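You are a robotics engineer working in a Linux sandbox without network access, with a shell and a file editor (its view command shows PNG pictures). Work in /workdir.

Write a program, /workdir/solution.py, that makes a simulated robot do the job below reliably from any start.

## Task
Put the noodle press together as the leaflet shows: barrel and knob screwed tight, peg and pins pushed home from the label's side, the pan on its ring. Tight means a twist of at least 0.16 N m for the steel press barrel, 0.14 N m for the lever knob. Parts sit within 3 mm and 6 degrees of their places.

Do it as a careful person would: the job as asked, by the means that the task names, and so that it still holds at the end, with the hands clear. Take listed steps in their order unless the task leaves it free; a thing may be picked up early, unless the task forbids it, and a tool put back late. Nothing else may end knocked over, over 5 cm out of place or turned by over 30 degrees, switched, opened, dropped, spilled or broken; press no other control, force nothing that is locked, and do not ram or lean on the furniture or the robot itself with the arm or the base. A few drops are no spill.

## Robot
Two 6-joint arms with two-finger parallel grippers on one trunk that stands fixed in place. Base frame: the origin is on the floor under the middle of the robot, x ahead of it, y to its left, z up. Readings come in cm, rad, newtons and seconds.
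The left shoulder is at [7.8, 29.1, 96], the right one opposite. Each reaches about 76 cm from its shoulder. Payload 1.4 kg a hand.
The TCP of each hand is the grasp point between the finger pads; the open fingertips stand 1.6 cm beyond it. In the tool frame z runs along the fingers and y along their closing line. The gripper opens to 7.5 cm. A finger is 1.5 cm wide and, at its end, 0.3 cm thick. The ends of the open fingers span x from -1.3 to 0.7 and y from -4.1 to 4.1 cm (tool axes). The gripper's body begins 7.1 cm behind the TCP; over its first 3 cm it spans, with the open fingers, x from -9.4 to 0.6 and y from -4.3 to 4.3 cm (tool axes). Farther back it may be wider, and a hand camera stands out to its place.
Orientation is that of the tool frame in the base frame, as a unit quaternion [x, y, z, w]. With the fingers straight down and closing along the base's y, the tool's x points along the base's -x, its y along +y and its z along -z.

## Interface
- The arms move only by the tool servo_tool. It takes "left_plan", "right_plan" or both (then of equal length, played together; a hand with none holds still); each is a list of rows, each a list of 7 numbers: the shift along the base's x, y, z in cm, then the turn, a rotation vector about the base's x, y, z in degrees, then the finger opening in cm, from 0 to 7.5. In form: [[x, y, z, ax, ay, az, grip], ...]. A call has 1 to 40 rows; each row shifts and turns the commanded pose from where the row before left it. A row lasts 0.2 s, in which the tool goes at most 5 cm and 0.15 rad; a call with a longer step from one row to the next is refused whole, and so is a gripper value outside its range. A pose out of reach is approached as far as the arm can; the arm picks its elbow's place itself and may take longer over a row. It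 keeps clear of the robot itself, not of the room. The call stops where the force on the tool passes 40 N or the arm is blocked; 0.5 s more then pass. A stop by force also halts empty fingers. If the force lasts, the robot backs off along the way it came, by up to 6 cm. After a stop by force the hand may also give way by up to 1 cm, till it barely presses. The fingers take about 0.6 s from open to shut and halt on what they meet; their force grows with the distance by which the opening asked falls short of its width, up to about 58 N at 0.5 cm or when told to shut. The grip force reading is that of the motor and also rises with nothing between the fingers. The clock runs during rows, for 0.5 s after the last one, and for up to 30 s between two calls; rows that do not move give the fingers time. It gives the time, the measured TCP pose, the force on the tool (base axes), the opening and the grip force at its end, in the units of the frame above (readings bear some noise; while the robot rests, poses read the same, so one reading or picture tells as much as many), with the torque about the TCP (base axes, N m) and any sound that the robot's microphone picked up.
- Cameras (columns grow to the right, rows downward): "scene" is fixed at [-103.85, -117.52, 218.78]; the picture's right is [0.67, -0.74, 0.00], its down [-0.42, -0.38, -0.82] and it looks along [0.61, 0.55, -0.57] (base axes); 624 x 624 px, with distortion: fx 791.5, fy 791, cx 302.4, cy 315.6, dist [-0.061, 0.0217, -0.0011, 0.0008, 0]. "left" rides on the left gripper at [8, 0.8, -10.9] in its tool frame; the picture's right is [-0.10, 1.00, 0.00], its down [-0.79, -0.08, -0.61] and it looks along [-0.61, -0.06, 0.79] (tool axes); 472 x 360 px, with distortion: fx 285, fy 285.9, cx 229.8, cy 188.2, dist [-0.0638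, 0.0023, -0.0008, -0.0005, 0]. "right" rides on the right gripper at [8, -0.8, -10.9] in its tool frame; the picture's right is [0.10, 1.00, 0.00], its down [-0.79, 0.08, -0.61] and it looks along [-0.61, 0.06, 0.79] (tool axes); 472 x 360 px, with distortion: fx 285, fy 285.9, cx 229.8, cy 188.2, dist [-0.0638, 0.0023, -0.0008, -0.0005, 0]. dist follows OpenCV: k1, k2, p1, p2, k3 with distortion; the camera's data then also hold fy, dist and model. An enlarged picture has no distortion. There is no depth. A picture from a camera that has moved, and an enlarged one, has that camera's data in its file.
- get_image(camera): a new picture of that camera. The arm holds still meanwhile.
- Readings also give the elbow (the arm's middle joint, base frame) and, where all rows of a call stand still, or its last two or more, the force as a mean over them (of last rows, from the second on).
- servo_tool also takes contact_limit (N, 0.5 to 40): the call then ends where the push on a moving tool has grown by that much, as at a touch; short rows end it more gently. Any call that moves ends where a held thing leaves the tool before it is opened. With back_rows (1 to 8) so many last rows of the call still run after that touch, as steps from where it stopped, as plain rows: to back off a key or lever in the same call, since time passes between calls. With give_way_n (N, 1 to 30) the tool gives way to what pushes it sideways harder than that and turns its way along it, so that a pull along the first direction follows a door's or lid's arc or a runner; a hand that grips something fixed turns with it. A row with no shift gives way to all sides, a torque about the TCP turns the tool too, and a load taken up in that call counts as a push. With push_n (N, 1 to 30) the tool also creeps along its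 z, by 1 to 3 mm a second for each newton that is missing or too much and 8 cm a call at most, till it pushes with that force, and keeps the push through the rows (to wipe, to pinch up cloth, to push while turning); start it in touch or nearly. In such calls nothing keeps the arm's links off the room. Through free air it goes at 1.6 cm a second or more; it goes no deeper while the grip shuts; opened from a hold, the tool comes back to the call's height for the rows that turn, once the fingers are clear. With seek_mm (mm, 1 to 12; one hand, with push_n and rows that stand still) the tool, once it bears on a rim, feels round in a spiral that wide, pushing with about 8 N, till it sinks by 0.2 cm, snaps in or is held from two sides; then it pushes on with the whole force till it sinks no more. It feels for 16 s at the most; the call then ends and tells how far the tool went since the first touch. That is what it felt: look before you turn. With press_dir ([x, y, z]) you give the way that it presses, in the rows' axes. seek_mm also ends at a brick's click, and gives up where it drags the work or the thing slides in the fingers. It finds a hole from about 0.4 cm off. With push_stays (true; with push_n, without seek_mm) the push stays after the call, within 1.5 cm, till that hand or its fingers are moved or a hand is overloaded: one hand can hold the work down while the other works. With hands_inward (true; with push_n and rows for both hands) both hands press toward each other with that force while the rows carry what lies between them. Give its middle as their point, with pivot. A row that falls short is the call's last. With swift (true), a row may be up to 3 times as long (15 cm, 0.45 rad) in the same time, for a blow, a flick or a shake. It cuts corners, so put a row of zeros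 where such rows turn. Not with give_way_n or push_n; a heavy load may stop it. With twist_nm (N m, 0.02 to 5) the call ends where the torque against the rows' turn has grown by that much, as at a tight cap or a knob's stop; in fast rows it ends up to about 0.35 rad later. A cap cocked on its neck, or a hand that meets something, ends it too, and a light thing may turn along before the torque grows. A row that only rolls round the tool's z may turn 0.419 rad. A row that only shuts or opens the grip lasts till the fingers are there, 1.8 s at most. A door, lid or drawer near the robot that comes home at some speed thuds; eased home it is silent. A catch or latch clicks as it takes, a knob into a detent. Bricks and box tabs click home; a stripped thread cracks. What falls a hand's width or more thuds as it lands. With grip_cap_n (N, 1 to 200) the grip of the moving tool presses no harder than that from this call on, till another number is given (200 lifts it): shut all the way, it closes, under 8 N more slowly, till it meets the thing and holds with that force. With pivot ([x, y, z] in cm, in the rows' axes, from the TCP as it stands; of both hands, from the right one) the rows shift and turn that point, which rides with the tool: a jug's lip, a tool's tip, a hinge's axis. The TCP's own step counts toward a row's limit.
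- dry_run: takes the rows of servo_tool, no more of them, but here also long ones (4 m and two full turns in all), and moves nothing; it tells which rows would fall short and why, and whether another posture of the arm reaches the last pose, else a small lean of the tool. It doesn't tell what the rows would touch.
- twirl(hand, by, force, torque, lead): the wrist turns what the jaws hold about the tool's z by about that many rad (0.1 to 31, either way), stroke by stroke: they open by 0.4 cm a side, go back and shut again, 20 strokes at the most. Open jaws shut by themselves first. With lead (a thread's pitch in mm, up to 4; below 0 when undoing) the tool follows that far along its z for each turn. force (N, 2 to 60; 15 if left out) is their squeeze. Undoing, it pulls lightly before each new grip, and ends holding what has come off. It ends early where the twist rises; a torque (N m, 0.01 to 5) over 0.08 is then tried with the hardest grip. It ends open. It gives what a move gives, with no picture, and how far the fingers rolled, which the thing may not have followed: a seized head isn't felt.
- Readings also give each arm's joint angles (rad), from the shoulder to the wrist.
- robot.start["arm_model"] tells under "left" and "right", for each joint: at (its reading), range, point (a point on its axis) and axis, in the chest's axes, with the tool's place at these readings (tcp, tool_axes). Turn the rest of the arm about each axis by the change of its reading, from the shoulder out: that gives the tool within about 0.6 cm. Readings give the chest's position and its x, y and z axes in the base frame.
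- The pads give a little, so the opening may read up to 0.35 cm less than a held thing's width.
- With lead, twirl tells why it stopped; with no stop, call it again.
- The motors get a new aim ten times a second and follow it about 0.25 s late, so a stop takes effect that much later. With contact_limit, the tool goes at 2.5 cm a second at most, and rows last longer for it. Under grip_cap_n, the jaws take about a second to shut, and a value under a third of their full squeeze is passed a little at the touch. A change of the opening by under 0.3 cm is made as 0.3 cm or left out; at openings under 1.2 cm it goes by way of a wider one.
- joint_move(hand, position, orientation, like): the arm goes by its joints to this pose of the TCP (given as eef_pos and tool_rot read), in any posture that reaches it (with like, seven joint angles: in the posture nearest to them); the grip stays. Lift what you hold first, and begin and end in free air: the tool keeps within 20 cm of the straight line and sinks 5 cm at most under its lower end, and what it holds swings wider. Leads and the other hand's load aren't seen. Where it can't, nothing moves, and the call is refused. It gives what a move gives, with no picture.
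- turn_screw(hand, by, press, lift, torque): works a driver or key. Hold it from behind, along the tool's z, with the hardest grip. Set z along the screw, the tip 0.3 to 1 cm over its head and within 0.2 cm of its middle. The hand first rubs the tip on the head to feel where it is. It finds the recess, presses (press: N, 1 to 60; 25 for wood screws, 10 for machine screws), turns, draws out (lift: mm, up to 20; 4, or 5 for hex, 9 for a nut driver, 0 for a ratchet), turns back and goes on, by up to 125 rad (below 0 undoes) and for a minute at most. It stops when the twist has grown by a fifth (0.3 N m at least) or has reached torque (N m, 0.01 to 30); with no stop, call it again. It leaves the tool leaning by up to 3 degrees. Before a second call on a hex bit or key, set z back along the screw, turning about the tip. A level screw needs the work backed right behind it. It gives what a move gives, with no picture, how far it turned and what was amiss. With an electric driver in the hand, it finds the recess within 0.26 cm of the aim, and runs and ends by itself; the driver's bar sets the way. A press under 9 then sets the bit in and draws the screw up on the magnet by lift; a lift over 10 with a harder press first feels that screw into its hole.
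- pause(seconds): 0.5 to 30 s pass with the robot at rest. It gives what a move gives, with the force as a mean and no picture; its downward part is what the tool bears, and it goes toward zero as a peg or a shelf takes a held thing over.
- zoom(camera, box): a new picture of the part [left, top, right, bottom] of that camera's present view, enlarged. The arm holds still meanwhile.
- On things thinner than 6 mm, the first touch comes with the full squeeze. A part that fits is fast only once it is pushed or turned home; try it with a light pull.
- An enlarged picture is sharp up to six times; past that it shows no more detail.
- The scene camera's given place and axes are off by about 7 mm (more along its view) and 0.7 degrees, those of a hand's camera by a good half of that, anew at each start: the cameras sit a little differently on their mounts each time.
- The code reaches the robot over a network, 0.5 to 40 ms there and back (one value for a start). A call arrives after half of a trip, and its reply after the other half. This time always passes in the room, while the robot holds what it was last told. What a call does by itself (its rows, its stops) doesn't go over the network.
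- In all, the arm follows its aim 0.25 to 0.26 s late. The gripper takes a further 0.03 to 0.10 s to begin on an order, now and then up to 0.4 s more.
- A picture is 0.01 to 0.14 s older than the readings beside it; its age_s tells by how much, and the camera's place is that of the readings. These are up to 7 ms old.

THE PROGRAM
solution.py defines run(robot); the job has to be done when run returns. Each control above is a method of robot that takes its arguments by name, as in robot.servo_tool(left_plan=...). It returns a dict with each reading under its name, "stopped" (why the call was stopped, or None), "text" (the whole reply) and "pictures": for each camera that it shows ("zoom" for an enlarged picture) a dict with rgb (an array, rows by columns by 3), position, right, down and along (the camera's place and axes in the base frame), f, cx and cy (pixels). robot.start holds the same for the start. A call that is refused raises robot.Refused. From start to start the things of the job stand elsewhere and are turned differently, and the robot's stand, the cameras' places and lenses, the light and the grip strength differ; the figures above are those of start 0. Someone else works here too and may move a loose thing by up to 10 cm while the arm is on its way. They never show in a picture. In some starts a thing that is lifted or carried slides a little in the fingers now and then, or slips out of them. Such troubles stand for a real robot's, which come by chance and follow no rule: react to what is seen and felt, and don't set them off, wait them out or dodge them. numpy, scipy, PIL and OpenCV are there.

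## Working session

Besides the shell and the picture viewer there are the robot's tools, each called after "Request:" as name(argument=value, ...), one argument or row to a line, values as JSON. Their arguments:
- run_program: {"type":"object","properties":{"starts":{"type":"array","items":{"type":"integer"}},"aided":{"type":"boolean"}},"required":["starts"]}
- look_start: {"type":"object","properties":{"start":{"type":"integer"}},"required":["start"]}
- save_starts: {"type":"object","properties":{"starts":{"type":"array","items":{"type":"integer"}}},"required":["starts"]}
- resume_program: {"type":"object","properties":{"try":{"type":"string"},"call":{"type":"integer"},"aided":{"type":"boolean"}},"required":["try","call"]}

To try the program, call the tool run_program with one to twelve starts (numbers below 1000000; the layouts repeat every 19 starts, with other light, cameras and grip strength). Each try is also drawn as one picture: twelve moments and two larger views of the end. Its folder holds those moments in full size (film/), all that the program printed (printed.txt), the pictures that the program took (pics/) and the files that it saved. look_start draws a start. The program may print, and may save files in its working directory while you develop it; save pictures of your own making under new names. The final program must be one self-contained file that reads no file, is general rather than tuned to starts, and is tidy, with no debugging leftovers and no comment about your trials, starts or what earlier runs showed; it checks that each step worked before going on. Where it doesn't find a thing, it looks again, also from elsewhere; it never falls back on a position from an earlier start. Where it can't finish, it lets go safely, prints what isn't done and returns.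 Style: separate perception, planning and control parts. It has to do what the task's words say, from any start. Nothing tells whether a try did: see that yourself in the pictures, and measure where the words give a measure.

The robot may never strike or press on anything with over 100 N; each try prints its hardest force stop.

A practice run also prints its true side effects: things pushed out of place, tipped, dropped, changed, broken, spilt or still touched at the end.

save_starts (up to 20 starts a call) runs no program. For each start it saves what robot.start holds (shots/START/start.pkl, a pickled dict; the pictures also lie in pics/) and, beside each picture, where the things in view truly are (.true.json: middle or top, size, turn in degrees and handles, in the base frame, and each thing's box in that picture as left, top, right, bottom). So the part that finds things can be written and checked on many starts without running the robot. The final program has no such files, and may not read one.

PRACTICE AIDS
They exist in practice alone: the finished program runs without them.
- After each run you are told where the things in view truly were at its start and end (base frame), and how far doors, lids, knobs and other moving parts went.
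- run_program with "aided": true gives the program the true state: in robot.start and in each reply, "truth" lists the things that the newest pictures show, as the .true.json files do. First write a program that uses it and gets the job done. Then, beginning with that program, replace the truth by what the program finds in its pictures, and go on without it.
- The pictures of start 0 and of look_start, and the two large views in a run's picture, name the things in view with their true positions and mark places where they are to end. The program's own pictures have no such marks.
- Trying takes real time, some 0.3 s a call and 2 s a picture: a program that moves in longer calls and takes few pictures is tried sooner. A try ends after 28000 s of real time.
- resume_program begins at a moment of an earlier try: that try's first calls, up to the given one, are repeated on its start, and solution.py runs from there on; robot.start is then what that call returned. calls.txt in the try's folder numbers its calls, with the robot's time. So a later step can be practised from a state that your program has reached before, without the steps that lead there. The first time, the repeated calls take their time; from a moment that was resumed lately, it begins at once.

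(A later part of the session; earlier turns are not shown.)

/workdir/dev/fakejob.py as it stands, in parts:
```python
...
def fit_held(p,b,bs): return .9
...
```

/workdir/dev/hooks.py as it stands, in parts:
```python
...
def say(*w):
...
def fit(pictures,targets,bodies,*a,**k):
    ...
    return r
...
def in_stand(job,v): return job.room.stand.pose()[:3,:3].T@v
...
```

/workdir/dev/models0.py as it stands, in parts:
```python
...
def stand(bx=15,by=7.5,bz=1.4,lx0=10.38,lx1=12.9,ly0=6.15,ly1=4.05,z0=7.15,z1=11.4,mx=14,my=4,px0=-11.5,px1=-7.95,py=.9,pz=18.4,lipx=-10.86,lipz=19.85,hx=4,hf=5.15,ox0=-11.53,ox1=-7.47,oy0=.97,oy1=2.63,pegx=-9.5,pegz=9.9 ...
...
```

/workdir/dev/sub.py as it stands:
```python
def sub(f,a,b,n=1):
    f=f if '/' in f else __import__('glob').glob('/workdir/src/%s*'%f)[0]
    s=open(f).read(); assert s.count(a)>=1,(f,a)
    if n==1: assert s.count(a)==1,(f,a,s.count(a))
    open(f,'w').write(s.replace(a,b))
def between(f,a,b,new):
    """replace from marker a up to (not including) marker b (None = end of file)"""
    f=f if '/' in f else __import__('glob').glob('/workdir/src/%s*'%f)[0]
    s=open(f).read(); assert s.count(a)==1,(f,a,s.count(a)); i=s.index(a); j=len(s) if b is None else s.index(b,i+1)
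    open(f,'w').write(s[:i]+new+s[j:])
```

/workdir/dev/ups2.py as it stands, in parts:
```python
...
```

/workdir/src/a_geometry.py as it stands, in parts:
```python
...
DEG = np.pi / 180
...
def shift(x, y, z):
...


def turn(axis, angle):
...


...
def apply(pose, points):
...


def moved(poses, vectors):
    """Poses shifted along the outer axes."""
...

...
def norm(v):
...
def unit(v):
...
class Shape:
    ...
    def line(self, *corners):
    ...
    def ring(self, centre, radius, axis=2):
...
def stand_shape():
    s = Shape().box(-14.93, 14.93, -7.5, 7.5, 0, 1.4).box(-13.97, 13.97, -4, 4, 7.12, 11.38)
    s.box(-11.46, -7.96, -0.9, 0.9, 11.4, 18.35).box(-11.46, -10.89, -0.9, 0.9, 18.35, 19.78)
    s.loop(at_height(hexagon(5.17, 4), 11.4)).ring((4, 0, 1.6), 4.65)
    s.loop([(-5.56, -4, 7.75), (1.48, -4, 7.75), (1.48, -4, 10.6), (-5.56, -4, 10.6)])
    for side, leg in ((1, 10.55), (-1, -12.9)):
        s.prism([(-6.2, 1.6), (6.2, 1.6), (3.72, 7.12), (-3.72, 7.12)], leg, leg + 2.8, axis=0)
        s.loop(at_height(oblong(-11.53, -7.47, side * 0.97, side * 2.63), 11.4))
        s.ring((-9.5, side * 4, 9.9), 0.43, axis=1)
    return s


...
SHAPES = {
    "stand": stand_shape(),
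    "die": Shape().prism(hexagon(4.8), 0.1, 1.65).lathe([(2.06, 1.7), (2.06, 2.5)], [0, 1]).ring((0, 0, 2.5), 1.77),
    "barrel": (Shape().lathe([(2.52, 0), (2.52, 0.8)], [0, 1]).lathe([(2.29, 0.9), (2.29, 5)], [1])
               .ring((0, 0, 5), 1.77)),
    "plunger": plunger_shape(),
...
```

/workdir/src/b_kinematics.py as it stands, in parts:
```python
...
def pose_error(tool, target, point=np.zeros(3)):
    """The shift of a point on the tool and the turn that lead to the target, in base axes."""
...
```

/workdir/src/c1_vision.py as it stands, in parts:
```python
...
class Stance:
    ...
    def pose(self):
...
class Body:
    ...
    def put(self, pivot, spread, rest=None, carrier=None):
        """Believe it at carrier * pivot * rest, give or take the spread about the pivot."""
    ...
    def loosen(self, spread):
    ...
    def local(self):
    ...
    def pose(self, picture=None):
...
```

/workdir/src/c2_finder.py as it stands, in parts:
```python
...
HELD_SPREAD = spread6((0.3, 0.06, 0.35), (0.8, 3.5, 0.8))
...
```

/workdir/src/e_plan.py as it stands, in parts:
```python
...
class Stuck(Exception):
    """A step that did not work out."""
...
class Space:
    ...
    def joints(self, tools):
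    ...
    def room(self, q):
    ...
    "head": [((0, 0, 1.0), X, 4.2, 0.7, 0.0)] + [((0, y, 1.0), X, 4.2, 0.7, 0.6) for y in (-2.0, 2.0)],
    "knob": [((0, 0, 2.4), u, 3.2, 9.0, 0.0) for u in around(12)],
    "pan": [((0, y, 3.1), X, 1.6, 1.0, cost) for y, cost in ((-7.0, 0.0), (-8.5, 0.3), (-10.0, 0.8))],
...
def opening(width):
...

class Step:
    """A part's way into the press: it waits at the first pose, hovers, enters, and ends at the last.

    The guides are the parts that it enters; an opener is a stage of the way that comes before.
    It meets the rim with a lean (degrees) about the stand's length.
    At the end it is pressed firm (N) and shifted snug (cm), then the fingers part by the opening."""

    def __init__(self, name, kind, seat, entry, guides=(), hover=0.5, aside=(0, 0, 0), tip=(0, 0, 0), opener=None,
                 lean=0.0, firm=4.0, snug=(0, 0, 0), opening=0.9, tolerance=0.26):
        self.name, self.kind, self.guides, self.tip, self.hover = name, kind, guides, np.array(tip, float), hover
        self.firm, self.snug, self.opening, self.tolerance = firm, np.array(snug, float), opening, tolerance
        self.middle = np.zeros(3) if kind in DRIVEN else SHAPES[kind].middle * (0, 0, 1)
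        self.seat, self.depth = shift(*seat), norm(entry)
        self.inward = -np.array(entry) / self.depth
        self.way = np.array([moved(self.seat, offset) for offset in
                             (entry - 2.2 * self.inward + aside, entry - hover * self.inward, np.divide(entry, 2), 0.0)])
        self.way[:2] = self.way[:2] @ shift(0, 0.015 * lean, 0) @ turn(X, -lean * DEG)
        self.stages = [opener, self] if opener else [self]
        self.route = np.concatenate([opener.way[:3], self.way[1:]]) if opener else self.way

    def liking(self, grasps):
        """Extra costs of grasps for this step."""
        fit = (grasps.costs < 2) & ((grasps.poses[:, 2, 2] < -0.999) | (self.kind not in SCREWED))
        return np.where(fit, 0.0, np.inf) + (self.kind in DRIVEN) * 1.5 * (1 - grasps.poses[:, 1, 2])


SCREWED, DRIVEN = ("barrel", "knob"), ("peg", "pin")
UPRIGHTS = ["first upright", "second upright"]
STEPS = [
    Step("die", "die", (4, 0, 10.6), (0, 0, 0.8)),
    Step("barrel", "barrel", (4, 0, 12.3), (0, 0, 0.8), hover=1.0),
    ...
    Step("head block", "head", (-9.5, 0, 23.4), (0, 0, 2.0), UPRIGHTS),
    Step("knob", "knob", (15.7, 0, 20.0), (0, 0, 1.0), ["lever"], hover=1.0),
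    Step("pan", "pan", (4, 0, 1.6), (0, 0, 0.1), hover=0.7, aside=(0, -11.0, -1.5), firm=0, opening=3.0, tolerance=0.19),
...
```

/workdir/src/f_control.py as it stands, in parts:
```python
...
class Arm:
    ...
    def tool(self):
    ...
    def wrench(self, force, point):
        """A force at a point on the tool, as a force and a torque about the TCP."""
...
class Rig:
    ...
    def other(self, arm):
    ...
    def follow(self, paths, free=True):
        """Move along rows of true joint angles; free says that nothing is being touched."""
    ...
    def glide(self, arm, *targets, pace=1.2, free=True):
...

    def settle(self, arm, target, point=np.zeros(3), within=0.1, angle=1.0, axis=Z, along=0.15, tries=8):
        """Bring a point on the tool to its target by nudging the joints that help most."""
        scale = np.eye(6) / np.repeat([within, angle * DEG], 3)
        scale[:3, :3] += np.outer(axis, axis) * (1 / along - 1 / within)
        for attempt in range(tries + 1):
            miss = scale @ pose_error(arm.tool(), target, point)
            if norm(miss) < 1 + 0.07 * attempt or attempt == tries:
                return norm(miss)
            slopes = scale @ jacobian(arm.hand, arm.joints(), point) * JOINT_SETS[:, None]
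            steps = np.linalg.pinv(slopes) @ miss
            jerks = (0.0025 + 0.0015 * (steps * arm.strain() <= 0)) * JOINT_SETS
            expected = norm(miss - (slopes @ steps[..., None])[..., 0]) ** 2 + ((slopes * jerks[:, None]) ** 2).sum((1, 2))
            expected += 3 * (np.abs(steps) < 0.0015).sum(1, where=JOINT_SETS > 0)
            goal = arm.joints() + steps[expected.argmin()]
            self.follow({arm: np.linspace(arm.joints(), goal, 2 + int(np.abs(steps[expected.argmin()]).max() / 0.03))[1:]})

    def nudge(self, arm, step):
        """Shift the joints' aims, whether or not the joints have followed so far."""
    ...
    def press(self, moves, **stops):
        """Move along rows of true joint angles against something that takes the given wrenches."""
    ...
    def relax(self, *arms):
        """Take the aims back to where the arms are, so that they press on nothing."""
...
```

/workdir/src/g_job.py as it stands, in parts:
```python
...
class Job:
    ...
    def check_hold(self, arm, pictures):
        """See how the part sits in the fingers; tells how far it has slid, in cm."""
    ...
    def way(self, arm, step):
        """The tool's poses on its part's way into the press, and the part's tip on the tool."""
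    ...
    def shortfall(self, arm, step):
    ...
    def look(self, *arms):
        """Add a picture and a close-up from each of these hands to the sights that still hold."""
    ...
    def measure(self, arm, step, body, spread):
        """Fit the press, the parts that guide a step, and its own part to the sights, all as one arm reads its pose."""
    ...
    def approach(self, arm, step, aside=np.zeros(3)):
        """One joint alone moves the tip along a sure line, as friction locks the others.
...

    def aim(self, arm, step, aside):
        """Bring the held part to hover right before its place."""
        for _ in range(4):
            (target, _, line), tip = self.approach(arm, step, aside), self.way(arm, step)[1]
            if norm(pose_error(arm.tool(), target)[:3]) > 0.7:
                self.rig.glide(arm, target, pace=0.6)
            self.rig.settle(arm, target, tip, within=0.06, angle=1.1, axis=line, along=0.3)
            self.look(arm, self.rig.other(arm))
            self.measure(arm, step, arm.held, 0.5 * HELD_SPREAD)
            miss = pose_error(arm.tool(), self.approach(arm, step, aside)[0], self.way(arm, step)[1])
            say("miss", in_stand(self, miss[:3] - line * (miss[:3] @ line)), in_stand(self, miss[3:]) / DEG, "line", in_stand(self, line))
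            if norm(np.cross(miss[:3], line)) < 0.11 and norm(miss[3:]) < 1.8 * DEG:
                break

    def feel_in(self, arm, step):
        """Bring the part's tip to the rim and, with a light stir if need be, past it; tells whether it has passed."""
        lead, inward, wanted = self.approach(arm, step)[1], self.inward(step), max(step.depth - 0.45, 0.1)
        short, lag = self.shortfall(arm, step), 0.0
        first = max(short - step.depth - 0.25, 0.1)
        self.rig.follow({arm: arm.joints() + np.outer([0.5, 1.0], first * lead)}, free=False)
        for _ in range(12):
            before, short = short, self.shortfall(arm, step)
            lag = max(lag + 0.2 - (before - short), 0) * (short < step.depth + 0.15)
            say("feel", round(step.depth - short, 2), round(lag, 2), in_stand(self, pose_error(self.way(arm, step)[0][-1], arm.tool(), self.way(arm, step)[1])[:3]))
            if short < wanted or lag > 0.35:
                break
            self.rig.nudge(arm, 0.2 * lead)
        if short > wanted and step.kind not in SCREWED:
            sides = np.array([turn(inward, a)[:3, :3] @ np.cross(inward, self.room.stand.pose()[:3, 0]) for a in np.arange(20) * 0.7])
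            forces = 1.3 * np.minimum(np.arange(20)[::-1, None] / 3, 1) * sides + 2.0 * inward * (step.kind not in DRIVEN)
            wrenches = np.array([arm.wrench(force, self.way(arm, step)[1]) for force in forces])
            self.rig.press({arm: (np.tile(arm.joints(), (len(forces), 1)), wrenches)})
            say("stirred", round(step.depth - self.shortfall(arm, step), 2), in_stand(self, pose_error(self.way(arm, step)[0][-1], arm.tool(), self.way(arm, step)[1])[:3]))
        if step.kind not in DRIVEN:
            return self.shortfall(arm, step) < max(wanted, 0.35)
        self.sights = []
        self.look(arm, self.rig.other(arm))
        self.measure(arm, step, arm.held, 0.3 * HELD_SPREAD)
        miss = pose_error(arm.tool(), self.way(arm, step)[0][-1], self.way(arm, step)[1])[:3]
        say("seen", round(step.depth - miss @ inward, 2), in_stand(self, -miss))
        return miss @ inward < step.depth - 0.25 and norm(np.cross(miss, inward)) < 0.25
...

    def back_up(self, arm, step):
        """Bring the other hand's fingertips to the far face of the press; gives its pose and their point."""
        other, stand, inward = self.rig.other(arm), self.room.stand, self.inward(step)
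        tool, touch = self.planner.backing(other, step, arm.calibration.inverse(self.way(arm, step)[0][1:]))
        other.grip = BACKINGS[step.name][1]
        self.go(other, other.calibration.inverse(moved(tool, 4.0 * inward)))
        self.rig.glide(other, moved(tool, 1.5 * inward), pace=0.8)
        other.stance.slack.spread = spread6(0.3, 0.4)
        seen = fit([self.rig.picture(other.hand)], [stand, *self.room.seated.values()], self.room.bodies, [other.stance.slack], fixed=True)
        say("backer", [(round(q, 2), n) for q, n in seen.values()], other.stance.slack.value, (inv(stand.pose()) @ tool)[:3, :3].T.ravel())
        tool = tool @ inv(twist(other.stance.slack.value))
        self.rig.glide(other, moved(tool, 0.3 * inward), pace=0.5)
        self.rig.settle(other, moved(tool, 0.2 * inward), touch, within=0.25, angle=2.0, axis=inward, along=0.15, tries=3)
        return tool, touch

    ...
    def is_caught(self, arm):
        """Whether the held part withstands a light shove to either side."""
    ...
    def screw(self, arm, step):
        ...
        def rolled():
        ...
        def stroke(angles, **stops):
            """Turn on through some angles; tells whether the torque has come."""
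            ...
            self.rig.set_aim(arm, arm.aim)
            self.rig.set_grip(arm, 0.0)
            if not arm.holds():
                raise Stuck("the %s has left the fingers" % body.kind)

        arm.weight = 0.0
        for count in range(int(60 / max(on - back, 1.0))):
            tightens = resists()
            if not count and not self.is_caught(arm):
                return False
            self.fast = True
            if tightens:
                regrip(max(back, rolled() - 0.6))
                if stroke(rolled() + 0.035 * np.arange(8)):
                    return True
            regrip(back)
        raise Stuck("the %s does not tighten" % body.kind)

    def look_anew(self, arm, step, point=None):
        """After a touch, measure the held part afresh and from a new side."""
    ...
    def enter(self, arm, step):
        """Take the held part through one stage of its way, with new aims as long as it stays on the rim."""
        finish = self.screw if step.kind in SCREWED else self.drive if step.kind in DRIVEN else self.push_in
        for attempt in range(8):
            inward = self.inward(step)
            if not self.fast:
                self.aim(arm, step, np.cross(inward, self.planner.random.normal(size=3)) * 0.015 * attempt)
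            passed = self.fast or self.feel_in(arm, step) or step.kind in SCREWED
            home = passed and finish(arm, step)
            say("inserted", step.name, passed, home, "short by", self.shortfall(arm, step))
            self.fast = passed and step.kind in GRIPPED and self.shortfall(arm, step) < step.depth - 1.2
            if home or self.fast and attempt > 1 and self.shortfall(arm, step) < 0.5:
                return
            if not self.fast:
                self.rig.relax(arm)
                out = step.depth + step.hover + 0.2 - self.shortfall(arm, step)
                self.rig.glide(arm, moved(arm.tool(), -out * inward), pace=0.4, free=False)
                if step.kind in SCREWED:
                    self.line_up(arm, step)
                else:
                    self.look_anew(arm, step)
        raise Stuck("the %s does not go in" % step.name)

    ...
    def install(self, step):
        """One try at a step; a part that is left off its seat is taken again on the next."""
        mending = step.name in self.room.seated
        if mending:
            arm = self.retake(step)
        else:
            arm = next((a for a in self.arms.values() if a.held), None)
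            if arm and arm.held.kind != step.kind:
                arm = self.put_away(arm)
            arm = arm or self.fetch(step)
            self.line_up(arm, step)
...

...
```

```bash
cd /workdir && cat src/c2_finder.py | sed -n 1,231p; cat src/d_room.py
```

```text
# ======================================================================================
# Perception 2: finding things anywhere on the bench by their colour and outline
# ======================================================================================

CELL, CORNER, CELLS = 0.5, np.array([12.0, -64.0]), np.array([176, 312])
PAINTS = {"stand": ["brown"], "upright": ["brown"], "head": ["red"], "knob": ["red"], "barrel": ["steel"],
          "leaflet": ["grey"], "pin": ["red", "steel"], "pan": ["yellow", "steel"]}

# The directions in a part that can point down when it lies still, the usual one first.
DOWNS = {
    "die": [-Z, Z, Y],
    "barrel": [-Z, Z, (1, 0, 0.055)],
    "plunger": [-Z, X, Y, X + Y, X - Y, Z],
    "upright": [-Z, Y, X],
    "lever": [-Z, Y, -Y, (0.1, 0, 1), (-0.01, 0, 1)],
    "head": [-Z, X, Y],
    "knob": [-Z, X, (1, 0, -0.39), Z],
    "pan": [-Z, Z],
    "pin": [(0, 0.079, -1), -Y],
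    "peg": [(0, 0.05, -1), -Y],
}
GROOVES = [turn(Z, angle) @ shift(x, -2.5, 1.6) for x in (-5, 0, 5) for angle in (0, np.pi)]
PERIODS = {"die": 60, "barrel": 1, "knob": 1, "plunger": 180, "upright": 180, "head": 180, "rest": 180, "block": 180,
           "stand": 180}


def resting(kind, down):
    """The pose of a thing on a top at z = 0 with one of its directions pointing down."""
    down = np.array(down, float)
    axis = np.cross(down, -Z)
    pose = turn(axis / norm(axis) if norm(axis) else X, np.arccos(-down[2] / norm(down)))
    lowest = apply(pose, np.vstack(SHAPES[kind].hulls))[:, 2].min()
    return shift(0, 0, -lowest * (norm(down + Z) > 0)) @ pose


def rest_poses(kind):
    return [resting(kind, down) for down in DOWNS.get(kind, [-Z])]


def on_top(shift_spread, turn_spread, lean=0.1):
    """Spread of a thing that lies on the bench, about a level pivot."""
    return spread6((shift_spread, shift_spread, 0.02 + lean / 10), (lean, lean, turn_spread))


def stand_on_bench(body, pose, spread):
    pivot = shift(*apply(pose, body.shape.middle)[:2], BENCH)
    body.put(pivot, spread, inv(pivot) @ pose)


def colour_agreement(picture, body, others):
    """The shares of a body's visible silhouette that have its paint and the bench's, and its pixels."""
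    mask = picture.silhouette(body.shape, picture.view_of(body))
    if mask.any():
        eye = picture.pose()[:3, 3]
        mask &= picture.open_view([b for b in others if b is not body and
                                   norm(b.middle() - eye) - b.shape.radius < norm(body.middle() - eye)], 0)
    paints, count = picture.paints(), mask.sum()
    own = sum(paints[p][mask].sum() for p in set(PAINTS.get(body.kind, ["yellow"])))
    bare = np.maximum(paints["green"][mask] - 2.0 * paints["steel"][mask], 0).sum()
    return own / 255 / max(count, 1), bare / 255 / max(count, 1), count


class Finder:
    """Searches a set of pictures for things that the known bodies do not account for."""

    def __init__(self, pictures, known, allowed=True):
        self.pictures, self.known, self.allowed = pictures, list(known), allowed
        self.open = [p.open_view(known) for p in pictures]
        for picture, mask in zip(pictures, self.open):
            v, u = np.indices(mask.shape)
            rays = np.dstack([(np.dstack([u, v]) - picture.centre) / picture.focal, np.ones(mask.shape)])
            mask &= rays @ picture.pose()[2, :3] < -0.3 * norm(rays)

    def accept(self, body):
        self.known.append(body)
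        for picture, mask in zip(self.pictures, self.open):
            mask &= ~picture.silhouette(body.shape, picture.view_of(body), 2)

    def votes(self, paints, heights):
        """For cells at some heights over the bench: the share of views with each paint, and their number."""
        sums = np.zeros((len(heights), *CELLS, 4), np.float32)
        for picture, mask in zip(self.pictures, self.open):
            layers = np.dstack([picture.paints()[p] for p in (paints * 3)[:3]] + [np.full(mask.shape, 255, np.uint8)])
            layers *= mask[..., None]
            camera = picture.intrinsics() @ inv(picture.pose())[:3]
            for total, height in zip(sums, heights):
                cells = np.array([[0, CELL, CORNER[0]], [CELL, 0, CORNER[1]], [0, 0, BENCH + height], [0, 0, 1]])
                total += cv2.warpPerspective(layers, camera @ cells, tuple(int(n) for n in CELLS[::-1]),
                                             flags=cv2.INTER_LINEAR | cv2.WARP_INVERSE_MAP)
        views = sums[..., 3] / 255
        return {p: sums[..., i] / 255 / (views + 0.3) for i, p in enumerate(paints)}, views

    def bench(self):
        """The cells of the bench's top."""
        shares, views = self.votes(["green"], [0.0])
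        green = ((shares["green"][0] > 0.45) & (views[0] > 0.9)).astype(np.uint8)
        _, labels, stats, _ = cv2.connectedComponentsWithStats(cv2.morphologyEx(green, cv2.MORPH_OPEN, np.ones((5, 5))))
        large = 1 + np.flatnonzero(stats[1:, cv2.CC_STAT_AREA] > 0.15 * stats[1:, cv2.CC_STAT_AREA].max(initial=0))
        cells = cv2.findNonZero(np.isin(labels, large).astype(np.uint8))
        return green > 0 if cells is None else cv2.fillConvexPoly(green * 0, cv2.convexHull(cells), 1) > 0

    def candidates(self, kind, rest, count):
        """The poses, of a thing that lies in a given way, which the colours speak for most."""
        shape, random = SHAPES[kind], np.random.default_rng(0)
        rest = shift(*-apply(rest, shape.middle)[:2], 0) @ rest
        corners = apply(rest, np.vstack(shape.hulls))
        low, high = corners.min(0) - (2, 2, 0), corners.max(0) + (2, 2, 0)
        large = kind in ("stand", "leaflet")
        high[2], samples = (1.0, 200) if large else (high[2], 70)
        step = 0.5 if high[2] - low[2] < 3 else 1.0
        heights = np.arange(low[2] + step / 2 + 0.1, high[2], step)
        points = random.uniform(low, high, (8000, 3))
        level = random.integers(len(heights), size=len(points))
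        points[:, 2] = heights[level]
        local = apply(inv(rest), points)
        depths = np.array([(local @ p[:, :3].T + p[:, 3]).max(-1) for p in shape.planes])
        paints = list(dict.fromkeys(PAINTS.get(kind, ["yellow"])))
        shares, _ = self.votes(paints + ["green"], heights)
        groups = [(np.flatnonzero((depths[i::len(paints)] < -0.08).any(0))[:samples],
                   1.5 * shares[p] if p == "steel" else shares[p] - 1.2 * shares["green"], 1 / (1 + i))
                  for i, p in enumerate(paints)]
        shell = np.flatnonzero(np.abs(depths.min(0) - 1.3) < 0.6)[:samples]
        groups.append((shell, 0.5 * shares["green"] - shares[paints[0]], 0.4 + 0.4 * len(paints)))
        cells = np.argwhere((cv2.dilate(groups[0][1].max(0), np.ones((13, 13) if kind == "pin" else (5, 5))) > 0.3) & self.allowed)
        cells = cells[(cells % (2 if large else 1) == 0).all(1)]
        period = PERIODS.get(kind, 360) if abs(rest[2, 2]) > 0.9 else 360
        yaws = np.linspace(0, period * DEG, int(period * DEG * min(shape.radius, 12) / 0.7) + 1, endpoint=False)
        if kind == "leaflet":
            yaws = yaws[np.sin(yaws) < -0.8]
        scores = np.zeros((len(yaws), len(cells)), np.float32)
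        for chosen, field, weight in groups:
            field = np.pad(field, ((0, 0), (60, 60), (60, 60)))
            starts, strides = (cells + 60) @ (field.shape[2], 1), np.array([field.shape[2], 1])
            for score, yaw in zip(scores, yaws):
                offsets = np.round(apply(turn(Z, yaw), points[chosen])[:, :2] / CELL).astype(int) @ strides
                score += weight * field.ravel()[starts + (offsets + level[chosen] * field[0].size)[:, None]].mean(0)
        found = []
        least = max(0.05, 0.6 * scores.max(initial=0) - 0.05)
        while len(found) < count and scores.max(initial=0) > least:
            k, i = np.unravel_index(scores.argmax(), scores.shape)
            found.append((float(scores[k, i]), on_bench(*(CORNER + CELL * cells[i]), yaws[k]) @ rest))
            alike = np.abs(wrap(yaws - yaws[k], period * DEG)) < 0.6
            scores[np.ix_(alike, norm(cells - cells[i]) * CELL < 1.5 + shape.radius / 4)] = 0
        return found

    def best_pictures(self, body, count):
        sizes = [(p.silhouette(body.shape, p.view_of(body)) & mask).sum() for p, mask in zip(self.pictures, self.open)]
        return [self.pictures[i] for i in np.argsort(sizes)[::-1][:count] if sizes[i] > 60]

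    def find(self, kind, rests, count=4, lean=0.1):
        """The best-fitting body of a kind, or None, and how well it fits."""
        candidates = [(colour + 0.6 * (rest is rests[0]), pose) for rest in rests
                      for colour, pose in self.candidates(kind, rest, count if rest is rests[0] else 2)]
        if kind in ("pin", "peg"):
            candidates += [(1.2, b.pose() @ groove) for b in self.known if b.kind == "rest" for groove in GROOVES]
        if kind == "die":
            candidates = [(colour, pose @ turn(Z, a * DEG)) for colour, pose in candidates for a in (0, 20, 40)]
        if kind == "stand":
            candidates = [(colour, pose @ end) for colour, pose in candidates for end in turns(Z, 2)]
        best, best_score = None, 0.0
        for colour, pose in candidates:
            body = Body(kind, np.eye(4), np.ones(6))
            angle = 10 if kind == "die" else np.clip(40 / body.shape.radius, 3, 8)
            stand_on_bench(body, pose, on_top(0.5 + body.shape.radius / 25, angle, lean))
            pictures = self.best_pictures(body, 5)
            quality, edges = fit(pictures, [body], self.known)[body]
            shares = np.array([colour_agreement(p, body, self.known) for p in pictures]).reshape(-1, 3)
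            paint, green = shares[:, 2] @ shares[:, :2] / max(shares[:, 2].sum(), 1)
            score = quality + 0.4 * (paint - green) + 0.2 * colour
            if quality > 0.4 and edges > 30 and paint > 0.3 and score > best_score:
                best, best_score = body, score
        return best, best_score


HELD_SPREAD = spread6((0.3, 0.06, 0.35), (0.8, 3.5, 0.8))


def fit_held(pictures, body, bodies):
    """Fit a part in the fingers, which may have slid down or drooped; gives the fit's quality."""
    body.loosen(HELD_SPREAD)
    tool, held = body.carrier.tool(), body.pivot @ body.rest
    down = -tool[2, :3] * (1, 0, 1)
    droop = np.sign(np.cross(apply(held, body.shape.middle), down)[1])
    tries = []
    for slide, angle in [(0, 0)] + [(d, 0) for d in (0.8, 1.6, 2.4, 3.2)] + list(itertools.product((0, 0.8), (10, 20, 32))):
        body.put(np.eye(4), HELD_SPREAD, turn(Y, droop * angle * DEG) @ moved(held, slide * down), body.carrier)
        quality, count = fit(pictures, [body], bodies)[body]
        tries.append((quality * count / (count + 15) + 0.04 * (not tries), quality, body.local()))
    _, quality, best = max(tries, key=lambda t: t[0])
    body.put(np.eye(4), HELD_SPREAD, best, body.carrier)
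    return quality


def rough_stands(pictures):
    """Poses of the stand by its colour alone, which needs no calibration, and each one end for end."""
    return [pose @ end for _, pose in Finder(pictures, []).candidates("stand", np.eye(4), 2) for end in turns(Z, 2)]


def adjust(pictures, bodies, inflate=2.0):
    """Fit bodies, arms and cameras to the pictures; gives the matches, picture by picture."""
    adjustment = Adjustment([b.error for b in bodies] + [u for p in pictures for u in p.unknowns])
    matches = []
    for picture in pictures:
        match = adjustment.match(picture, bodies[0], bodies, 1.5 if matches else 1.0)
        if match.quality > 0.45:
            matches.append(match)
            adjustment.solve(matches, rounds=1)
    for widen in (3.0, 2.0):
        matches = [adjustment.match(p, b, bodies, widen) for p in pictures for b in bodies]
        adjustment.solve([m for m in matches if m.quality > 0.45])
    return matches


def calibrate(pictures, guesses):
    """Calibrate the arms and cameras on pictures of the stand; gives the stand and each picture's agreement."""
    unknowns, tries = [u for p in pictures for u in p.unknowns], []
    for first, guess in itertools.product((0, 2), guesses):
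        for unknown in unknowns:
            unknown.value = 0 * unknown.value
        stand = Body("stand", guess, on_top(2.0, 6.0))
        matches = adjust(pictures[first:] + pictures[:first], [stand])
        agreement = np.array([m.agreement() if m.count else 0.0 for m in matches])
        tries.append((agreement.mean(), stand, agreement, [u.value for u in unknowns]))
        if agreement.min() > 0.48 and agreement.mean() > 0.62:
            break
    _, stand, agreement, values = max(tries, key=lambda t: t[0])
    for unknown, value in zip(unknowns, values):
        unknown.value = value
    return stand, agreement


# ======================================================================================
# Perception 3: what is believed about the bench
# ======================================================================================

FIXTURES = ("leaflet", "block", "rest")
INVENTORY = ("leaflet", "pan", "lever", "block", "rest", "upright", "upright", "plunger", "head", "die", "knob",
             "peg", "pin", "pin", "barrel")

# The space that things may fill as long as their places are not known.
UNSEEN = (Shape().box(0, 100, -100, 100, 60, 95.5, edges=False).box(64, 100, -100, 100, 60, 103, edges=False)
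          .box(74, 100, -100, 100, 60, 180, edges=False))
WALL = Shape().box(0, 30, -120, 120, 60, 200, edges=False)
REACH_AREA = np.array([(x, y) for x in np.arange(15, 80, 2.5) for y in np.arange(-60, 86, 2.5)])


class Room:
    """The things whose places are known, and the kinds of those that are missing."""

    def __init__(self):
        self.bodies, self.seated, self.stand = [], {}, None
        self.missing, self.last_seen = list(INVENTORY), []
        self.obstacles, self.top = [], True
        self.bench = self.off_bench = np.zeros((0, 2))

    def loose(self):
        return [b for b in self.bodies if b.carrier is None and b is not self.stand and b.kind not in FIXTURES]

    def solids(self, but=()):
        """Shapes, poses and extra berths of all that stands still."""
        found = list(self.obstacles)
        for body in self.bodies:
            if body not in but and (body.carrier is None or body.carrier is self.stand):
                free = body.carrier is None and body is not self.stand
                found.append((body.shape, body.pose(), free * (0.6 if body.kind == "upright" else 0.2)))
        return found

    def map_bench(self, top):
        """Take over the cells of the bench's top; a wall may stand behind its far edge."""
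        cells = np.argwhere(np.ones(CELLS, bool)[::3, ::3]) * 3
        inside, rim = (cv2.morphologyEx(top.astype(np.uint8), op, np.ones((7, 7)))[tuple(cells.T)] > 0
                       for op in (cv2.MORPH_ERODE, cv2.MORPH_GRADIENT))
        self.top, self.bench, self.off_bench = top, CORNER + CELL * cells[inside], CORNER + CELL * cells[rim]
        self.obstacles = [(WALL, shift(self.bench[:, 0].max(), 0, 0), 0.0)]

    def lose(self, body):
        self.last_seen.append(body.middle())
        self.missing.append(body.kind)
        if body is not self.stand:
            self.bodies.remove(body)

    def check(self, pictures):
        """Give up the belief in things on the bench whose places show the bare bench."""
        for body in [b for b in self.bodies if b.carrier is None and b.kind not in self.missing]:
            shares = np.array([colour_agreement(p, body, self.bodies) for p in pictures])
            if shares[:, 2].sum() > 150 and shares[:, 2] @ (shares[:, 1] - shares[:, 0]) > 0.15 * shares[:, 2].sum():
                stand_on_bench(body, body.pose(), on_top(0.5, 3))
                if fit([p for p, share in zip(pictures, shares) if share[2] > 30], [body], self.bodies)[body][0] < 0.42:
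                    self.lose(body)

    def seek(self, pictures, upset):
        """Look for the missing things in the pictures; upset things may lie on any side."""
        if "stand" in self.missing:
            others = [b for b in self.bodies if b.carrier is None and b is not self.stand]
            found, _ = Finder(pictures, others, self.top).find("stand", [np.eye(4)], 3)
            if found is None:
                return
            stand_on_bench(self.stand, found.pose(), on_top(0.3, 2))
            self.missing.remove("stand")
        finder = Finder(pictures, self.bodies, self.top)
        for kind in sorted(self.missing, key=INVENTORY.index):
            found, _ = finder.find(kind, rest_poses(kind)[:None if upset else 1], lean=2.0 if upset else 0.1)
            if found is not None:
                finder.accept(found)
                self.bodies.append(found)
                self.missing.remove(kind)
        if not self.missing:
            self.last_seen = []
```

```bash
cd /workdir && cp -r src /tmp/src_before11
cat > /tmp/e1.py <<'E'
exec(open('/workdir/dev/sub.py').read())
sub('a_','.ring((4, 0, 1.6), 4.65)','.ring((4, 0, 1.6), 4.58).ring((4, 0, 1.6), 4.37)')
sub('c2','"knob": [-Z, X, (1, 0, -0.39), Z],','"knob": [-Z, X, (1, 0, -0.44), (0.75, 0, 1), Z],')
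sub('c2','colour + 0.6 * (rest is rests[0])','colour + 0.25 * (rest is rests[0])')
sub('c2','candidates += [(1.2, b.pose() @ groove)','candidates += [(0.85, b.pose() @ groove)')
between('c2','def fit_held','def rough_stands','''def fit_held(pictures, body, bodies):
    """Fit a part in the fingers, which may have slid down or swung; gives the fit's quality."""
    body.loosen(HELD_SPREAD)
    held, down = body.pivot @ body.rest, -body.carrier.tool()[2, :3] * (1, 0, 1)
    droop = np.copysign(DEG, np.cross(apply(held, body.shape.middle), down)[1])
    guesses = [(d, 0) for d in (0, 0.8, 1.6, 2.4, 3.2)] + [*itertools.product((0, 0.8), (10, 20, 32)), (0, -8), (0, -18)]
    tries = []
    for slide, angle in guesses:
        body.put(np.eye(4), HELD_SPREAD, turn(Y, droop * angle) @ moved(held, slide * down), body.carrier)
        quality, count = fit(pictures, [body], bodies)[body]
        tries.append((quality * count / (count + 15) + 0.04 * (not tries), quality, body.local()))
    _, quality, best = max(tries, key=lambda t: t[0])
    body.put(np.eye(4), HELD_SPREAD, best, body.carrier)
    return quality


''')
sub('e_','((0, 0, 2.4), u, 3.2, 9.0, 0.0)','((0, 0, 2.3), u, 3.2, 9.0, 0.0)')
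between('e_','class Step:','    def liking','''class Step:
    """A part's way into the press: it waits at the first pose, hovers, enters, and ends at the last.

    The guides are the parts that it enters; an opener is a stage of the way that comes before.
    It meets the rim with a lean about the stand's length, and with no more than a given spin (degrees).
    It keeps a berth (cm) from a stop beside its seat till it is nearly down.
    At the end it is pressed firm (N), then the fingers part by the opening."""

    def __init__(self, name, kind, seat, entry, guides=(), hover=0.5, aside=(0, 0, 0), tip=(0, 0, 0), opener=None,
                 lean=0.0, spin=2.0, firm=4.0, berth=(0, 0, 0), opening=0.9, tolerance=0.26):
        self.name, self.kind, self.guides, self.tip, self.hover = name, kind, guides, np.array(tip, float), hover
        self.spin, self.firm, self.berth, self.opening, self.tolerance = spin, firm, np.array(berth, float), opening, tolerance
        self.middle = opener.tip if opener else SHAPES[kind].middle * (0, 0, 1)
        self.seat, self.depth = shift(*seat), norm(entry)
        self.inward = -np.array(entry) / self.depth
        offsets = np.array([entry - 2.2 * self.inward + aside, entry - hover * self.inward, np.divide(entry, 2)]) + berth
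        self.way = np.array([moved(self.seat, offset) for offset in (*offsets, 0.0)])
        self.way[:2] = self.way[:2] @ shift(0, 0.015 * lean, 0) @ turn(X, -lean * DEG)
        self.stages = [opener, self] if opener else [self]
        self.route = np.concatenate([opener.way[:3], self.way[1:]]) if opener else self.way

''')
between('e_','    Step("die", "die"','    Step("knob"','''    Step("die", "die", (4, 0, 10.6), (0, 0, 0.8), spin=1.2),
    Step("barrel", "barrel", (4, 0, 12.3), (0, 0, 0.8), hover=1.0),
    Step("plunger", "plunger", (4, 0, 10.9), (0, 0, 6.4), spin=0.8),
    Step("first upright", "upright", (-9.5, 1.8, 8.4), (0, 0, 3.0), aside=(0, 1.8, -0.7), lean=2.0, spin=0.5),
    Step("second upright", "upright", (-9.5, -1.8, 8.4), (0, 0, 3.0), aside=(0, -1.8, -0.7), lean=-2.0, spin=0.5),
    Step("peg", "peg", (-9.5, -4.0, 9.9), (0, -8.4, 0), tip=(0, 8.4, 0)),
    Step("lever", "lever", (3.25, 0, 18.4), (0, 0, 2.6), ["plunger"], tip=(0.75, 0, 0), berth=(0.45, 0, 0), spin=1.0,
         opener=Step("lever's end", "lever", (3.7, 0, 22.0), (0, 0, 3.4), UPRIGHTS, tip=(-12.4, 0, 0), spin=1.0, firm=0)),
    Step("pivot pin", "pin", (-9.5, -2.6, 19.7), (0, -5.6, 0), ["second upright"], tip=(0, 5.6, 0)),
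    Step("fork pin", "pin", (4.0, -1.75, 19.7), (0, -5.6, 0), ["plunger"], tip=(0, 5.6, 0)),
    Step("head block", "head", (-9.5, 0, 23.4), (0, 0, 2.0), UPRIGHTS, spin=0.8),
''')
sub('f_','''angle=1.0, axis=Z, along=0.15, tries=8):
        """Bring a point on the tool to its target by nudging the joints that help most."""
        scale = np.eye(6) / np.repeat([within, angle * DEG], 3)
        scale[:3, :3] += np.outer(axis, axis) * (1 / along - 1 / within)
''','''angle=1.0, axis=Z, along=0.15, spin=None, tries=8):
        """Bring a point on the tool to its target by nudging the joints that help most.

        Along an axis, and for the spin about it, other tolerances may hold."""
        scale = np.eye(6) / np.repeat([within, angle * DEG], 3)
        scale[:3, :3] += np.outer(axis, axis) * (1 / along - 1 / within)
        scale[3:, 3:] += np.outer(axis, axis) * (1 / (spin or angle) - 1 / angle) / DEG
''')
sub('f_','''            goal = arm.joints() + steps[expected.argmin()]
            self.follow({arm: np.linspace(arm.joints(), goal, 2 + int(np.abs(steps[expected.argmin()]).max() / 0.03))[1:]})
''','''            step = steps[expected.argmin()]
            q0, a0 = arm.joints(), arm.aim
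            self.follow({arm: np.linspace(arm.joints(), arm.joints() + step, 2 + int(np.abs(step).max() / 0.03))[1:]})
            if within < 0.07: say("nudge %.1f" % norm(miss), (1e3 * step).round(), (1e3 * (arm.joints() - q0)).round(), "trail", (1e3 * (arm.aim - arm.read)).round(), "lead", (1e3 * arm.lead(q0)).round(), "fr", (1e3 * arm.friction).round())
''')
between('g_','    def aim(self','    def back_up','''    def aim(self, arm, step, aside):
        """Bring the held part to hover right before its place, till a new look changes little."""
        for looks in range(5):
            if looks:
                self.look(arm, self.rig.other(arm))
                self.measure(arm, step, arm.held, 0.5 * HELD_SPREAD)
            (target, _, line), tip = self.approach(arm, step, aside), self.way(arm, step)[1]
            miss = pose_error(arm.tool(), target, tip)
            if norm(pose_error(arm.tool(), target)[:3]) > 0.7:
                self.rig.glide(arm, target, pace=0.6)
            left = self.rig.settle(arm, target, tip, 0.05, 1.2, axis=line, along=0.25, spin=step.spin, tries=12)
            if looks and left < 2 and norm(np.cross(miss[:3], line)) < 0.2 and norm(miss[3:]) < 3 * DEG:
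                break
        miss = pose_error(arm.tool(), target, tip)
        say("miss", in_stand(self, miss[:3] - line * (miss[:3] @ line)), in_stand(self, miss[3:]) / DEG, "line", in_stand(self, line), looks, left)

    def off_line(self, arm, step):
        """The shift that would bring the part's tip onto the line of its way."""
        (way, tip), inward = self.way(arm, step), self.inward(step)
        miss = pose_error(arm.tool(), way[2], tip)[:3]
        return miss - inward * (miss @ inward)

    def touch(self, arm, step, wanted):
        """Advance the part till it is no more than wanted short of its seat, or stays on the rim."""
        lead, short, lag = self.approach(arm, step)[1], self.shortfall(arm, step), 0.0
        first = max(short - step.depth - 0.25, 0.1)
        self.rig.follow({arm: arm.joints() + np.outer([0.5, 1.0], first * lead)}, free=False)
        for _ in range(12):
            before, short = short, self.shortfall(arm, step)
            lag = (lag + 0.2 - (before - short)) * (before - short < 0.15)
            say("feel", round(step.depth - short, 2), round(lag, 2), in_stand(self, pose_error(self.way(arm, step)[0][-1], arm.tool(), self.way(arm, step)[1])[:3]))
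            if short < wanted or lag > (0.3 if short < step.depth + 0.2 else 0.7):
                break
            self.rig.nudge(arm, 0.2 * lead)

    def stir(self, arm, step, push):
        """Wiggle the part's tip on the rim, and lean it toward its line and, with a push (N), inward."""
        inward, tip, off = self.inward(step), self.way(arm, step)[1], self.off_line(arm, step)
        across, wrenches = np.cross(inward, self.room.stand.pose()[:3, 0]), []
        for i in range(20):
            side = 1.2 * turn(inward, 0.7 * i)[:3, :3] @ across + off / max(norm(off), 0.15)
            wiggle = arm.wrench(side, tip) + np.r_[0, 0, 0, 0.33 * np.sin(1.1 * i) * inward] * (step.kind not in DRIVEN)
            wrenches.append(min((19 - i) / 3, 1) * wiggle + arm.wrench(push * inward, tip))
        self.rig.press({arm: (np.tile(arm.joints(), (20, 1)), np.array(wrenches))})
        say("stirred", round(step.depth - self.shortfall(arm, step), 2), in_stand(self, pose_error(self.way(arm, step)[0][-1], arm.tool(), tip)[:3]))

    def feel_in(self, arm, step):
        """Bring the part's tip to the rim and, with a stir if need be, past it; tells whether it has passed."""
        wanted = max(step.depth - 0.45, 0.1)
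        self.touch(arm, step, wanted)
        if step.kind in SCREWED:
            return norm(self.off_line(arm, step)) < 0.5
        for push, reach in ((0.7, 0.35),) if step.kind in DRIVEN or not step.firm else ((0.7, 0.35), (4.0, 0.13)):
            if self.shortfall(arm, step) > wanted and norm(self.off_line(arm, step)) < reach:
                self.stir(arm, step, push)
        if step.kind not in DRIVEN:
            return self.shortfall(arm, step) < max(wanted, 0.35) and norm(self.off_line(arm, step)) < 0.6
        self.sights = []
        self.look(arm, self.rig.other(arm))
        self.measure(arm, step, arm.held, 0.3 * HELD_SPREAD)
        say("seen", round(step.depth - self.shortfall(arm, step), 2), in_stand(self, -self.off_line(arm, step)))
        return self.shortfall(arm, step) < step.depth - 0.25 and norm(self.off_line(arm, step)) < 0.25

    def push_in(self, arm, step):
        """Advance a part that has passed the rim with as much force as it takes; tells whether it is home."""
        (*_, goal), tip = self.way(arm, step)
        inward, force, sliding, short = self.inward(step), 0.0, 0.0, self.shortfall(arm, step)
        berth = self.room.stand.pose()[:3, :3] @ step.berth
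        for _ in range(24):
            before, aim = short, max(short - 1.2, -0.25)
            target = moved(goal, berth * (aim > 0.3) - aim * inward)
            self.rig.press({arm: (self.rig.line(arm, [target], 0.4), arm.wrench(force * inward, tip))})
            short = self.shortfall(arm, step)
            say("push", round(force, 1), "at", in_stand(self, pose_error(goal, arm.tool(), tip)[:3]), in_stand(self, pose_error(goal, arm.tool())[3:]) / DEG, "F", in_stand(self, arm.force))
            sliding = force if before - short > 0.3 else sliding
            most = sliding + step.firm if short < 0.2 else 24.0 if short < step.depth - 0.7 else 10.0
            if before - short < 0.1 and force >= most or short < (-0.45 if step.firm else 0.3):
                break
            force = np.clip(force + min(5 * (short - aim - 0.15), 4) + 4 * (short < 0.2), 0, max(most, force))
        if berth.any() and short < 0.3:
            self.rig.press({arm: (arm.joints()[None], arm.wrench(-2.0 * unit(berth), tip))})
            say("snug", in_stand(self, pose_error(goal, arm.tool(), tip)[:3]))
        return short < 0.35 and (short > -0.45 or not step.firm)

''')
sub('g_','''            passed = self.fast or self.feel_in(arm, step) or step.kind in SCREWED''','''            passed = self.fast or self.feel_in(arm, step)''')
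sub('g_','''            if not count and not self.is_caught(arm):
                return False''','''            if not count and not ((arm.tool() - goal)[2, 3] > (-0.3 if self.fast else 0.15) and self.is_caught(arm)):
                return False''')
sub('g_','''                if stroke(rolled() + 0.035 * np.arange(8)):
                    return True
''','''                if stroke(rolled() + 0.035 * np.arange(8)):
                    self.rig.relax(arm)
                    self.rig.settle(arm, seat @ turn(Z, -rolled()) @ grasp, within=0.08, angle=3.0, along=1.0, spin=20.0, tries=5)
                    say("centred", in_stand(self, pose_error(seat @ turn(Z, -rolled()) @ grasp, arm.tool())[:3]), arm.torque)
                    return True
''')
sub('g_','''        self.look(arm, self.rig.other(arm))
        self.measure(arm, step, arm.held, HELD_SPREAD)

    def enter''','''        self.look(arm, self.rig.other(arm))
        if point is None and self.check_hold(arm, self.sights) > 1.2:
            raise Stuck("the %s has shifted in the fingers" % step.kind)
        self.measure(arm, step, arm.held, HELD_SPREAD)

    def enter''')
sub('g_','''            if arm and arm.held.kind != step.kind:''','''            if arm and (arm.held.kind != step.kind or self.planner.unrest % 1.5 == 1):''')
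E
python3 /tmp/e1.py && grep -n "in_stand\|def checkpoint\|def auto_restore" -A1 dev/hooks.py | head -30; cat dev/fakeall.sh; cat dev/fakeupset.py
```

```text
51:def checkpoint(job,name):
52-    job.planner.known_grasps={}
--
62:def in_stand(job,v): return job.room.stand.pose()[:3,:3].T@v
63-def log_push(job,arm,goal,inward,depths,tip=np.zeros(3)):
--
66:        e=pose_error(goal,arm.tool(),tip); say('aim %+.1f'%d,'at',in_stand(job,e[:3]),'deg',in_stand(job,e[3:])/DEG,'F',in_stand(job,arm.force),'w',arm.width)
67-
--
77:def auto_restore(robot):
78-    """the newest checkpoint whose arms stand as robot.start has them"""
cd /workdir; python3 dev/fakejob.py 0 1 2 3 4 5 6 7 8 > /tmp/fa.txt 2>&1 & timeout 570 python3 dev/fakejob.py 9 10 11 12 13 14 15 16 17 18 > /tmp/fb.txt 2>&1; wait; cat /tmp/fa.txt /tmp/fb.txt | tr -s ' ' | cut -c1-220
import sys,time
exec(open('/workdir/dev/fakejob.py').read().split("for s in map(int")[0])
for kind in sys.argv[1:]:
  for k,rest in list(enumerate(rest_poses(kind)))[1:]:
    out=[]
    for s in (3,9,15,5):
        robot,job=fake_job(s); LOG.clear(); t0=time.time(); rng=np.random.default_rng(s+k)
        b=next(b for b in job.room.bodies if b.kind==kind); m=b.middle()
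        others=np.vstack([apply(o.pose(),o.shape.skin)[:,:2] for o in job.room.bodies if o is not b])
        for i in range(300):
            P=on_bench(*(m[:2]+rng.normal(size=2)*(1+i/30)),rng.uniform(-3,3))@shift(*-apply(rest,b.shape.middle)[:2],0)@rest
            if cKDTree(others).query(apply(P,b.shape.skin)[:,:2])[0].min()>2.5 and footprint_gaps(place_of(job.room.stand.pose())[None],P[None,:3,3]).min()>2: break
        stand_on_bench(b,P,on_top(.3,3)); seq=[]
        try:
            for i in range(5):
                job.relay(b,place_of(job.room.stand.pose())[None]); seq.append('%.1f'%b.pose()[2,2])
                if b.pose()[2,2]>0.88: break
        except Stuck as e: seq.append(str(e)[:14])
        out.append('(%d,%d) %s %.0fs'%(m[0],m[1],'>'.join(seq),time.time()-t0))
    print(kind,np.round(DOWNS[kind][k],1),' | '.join(out),flush=True)
```

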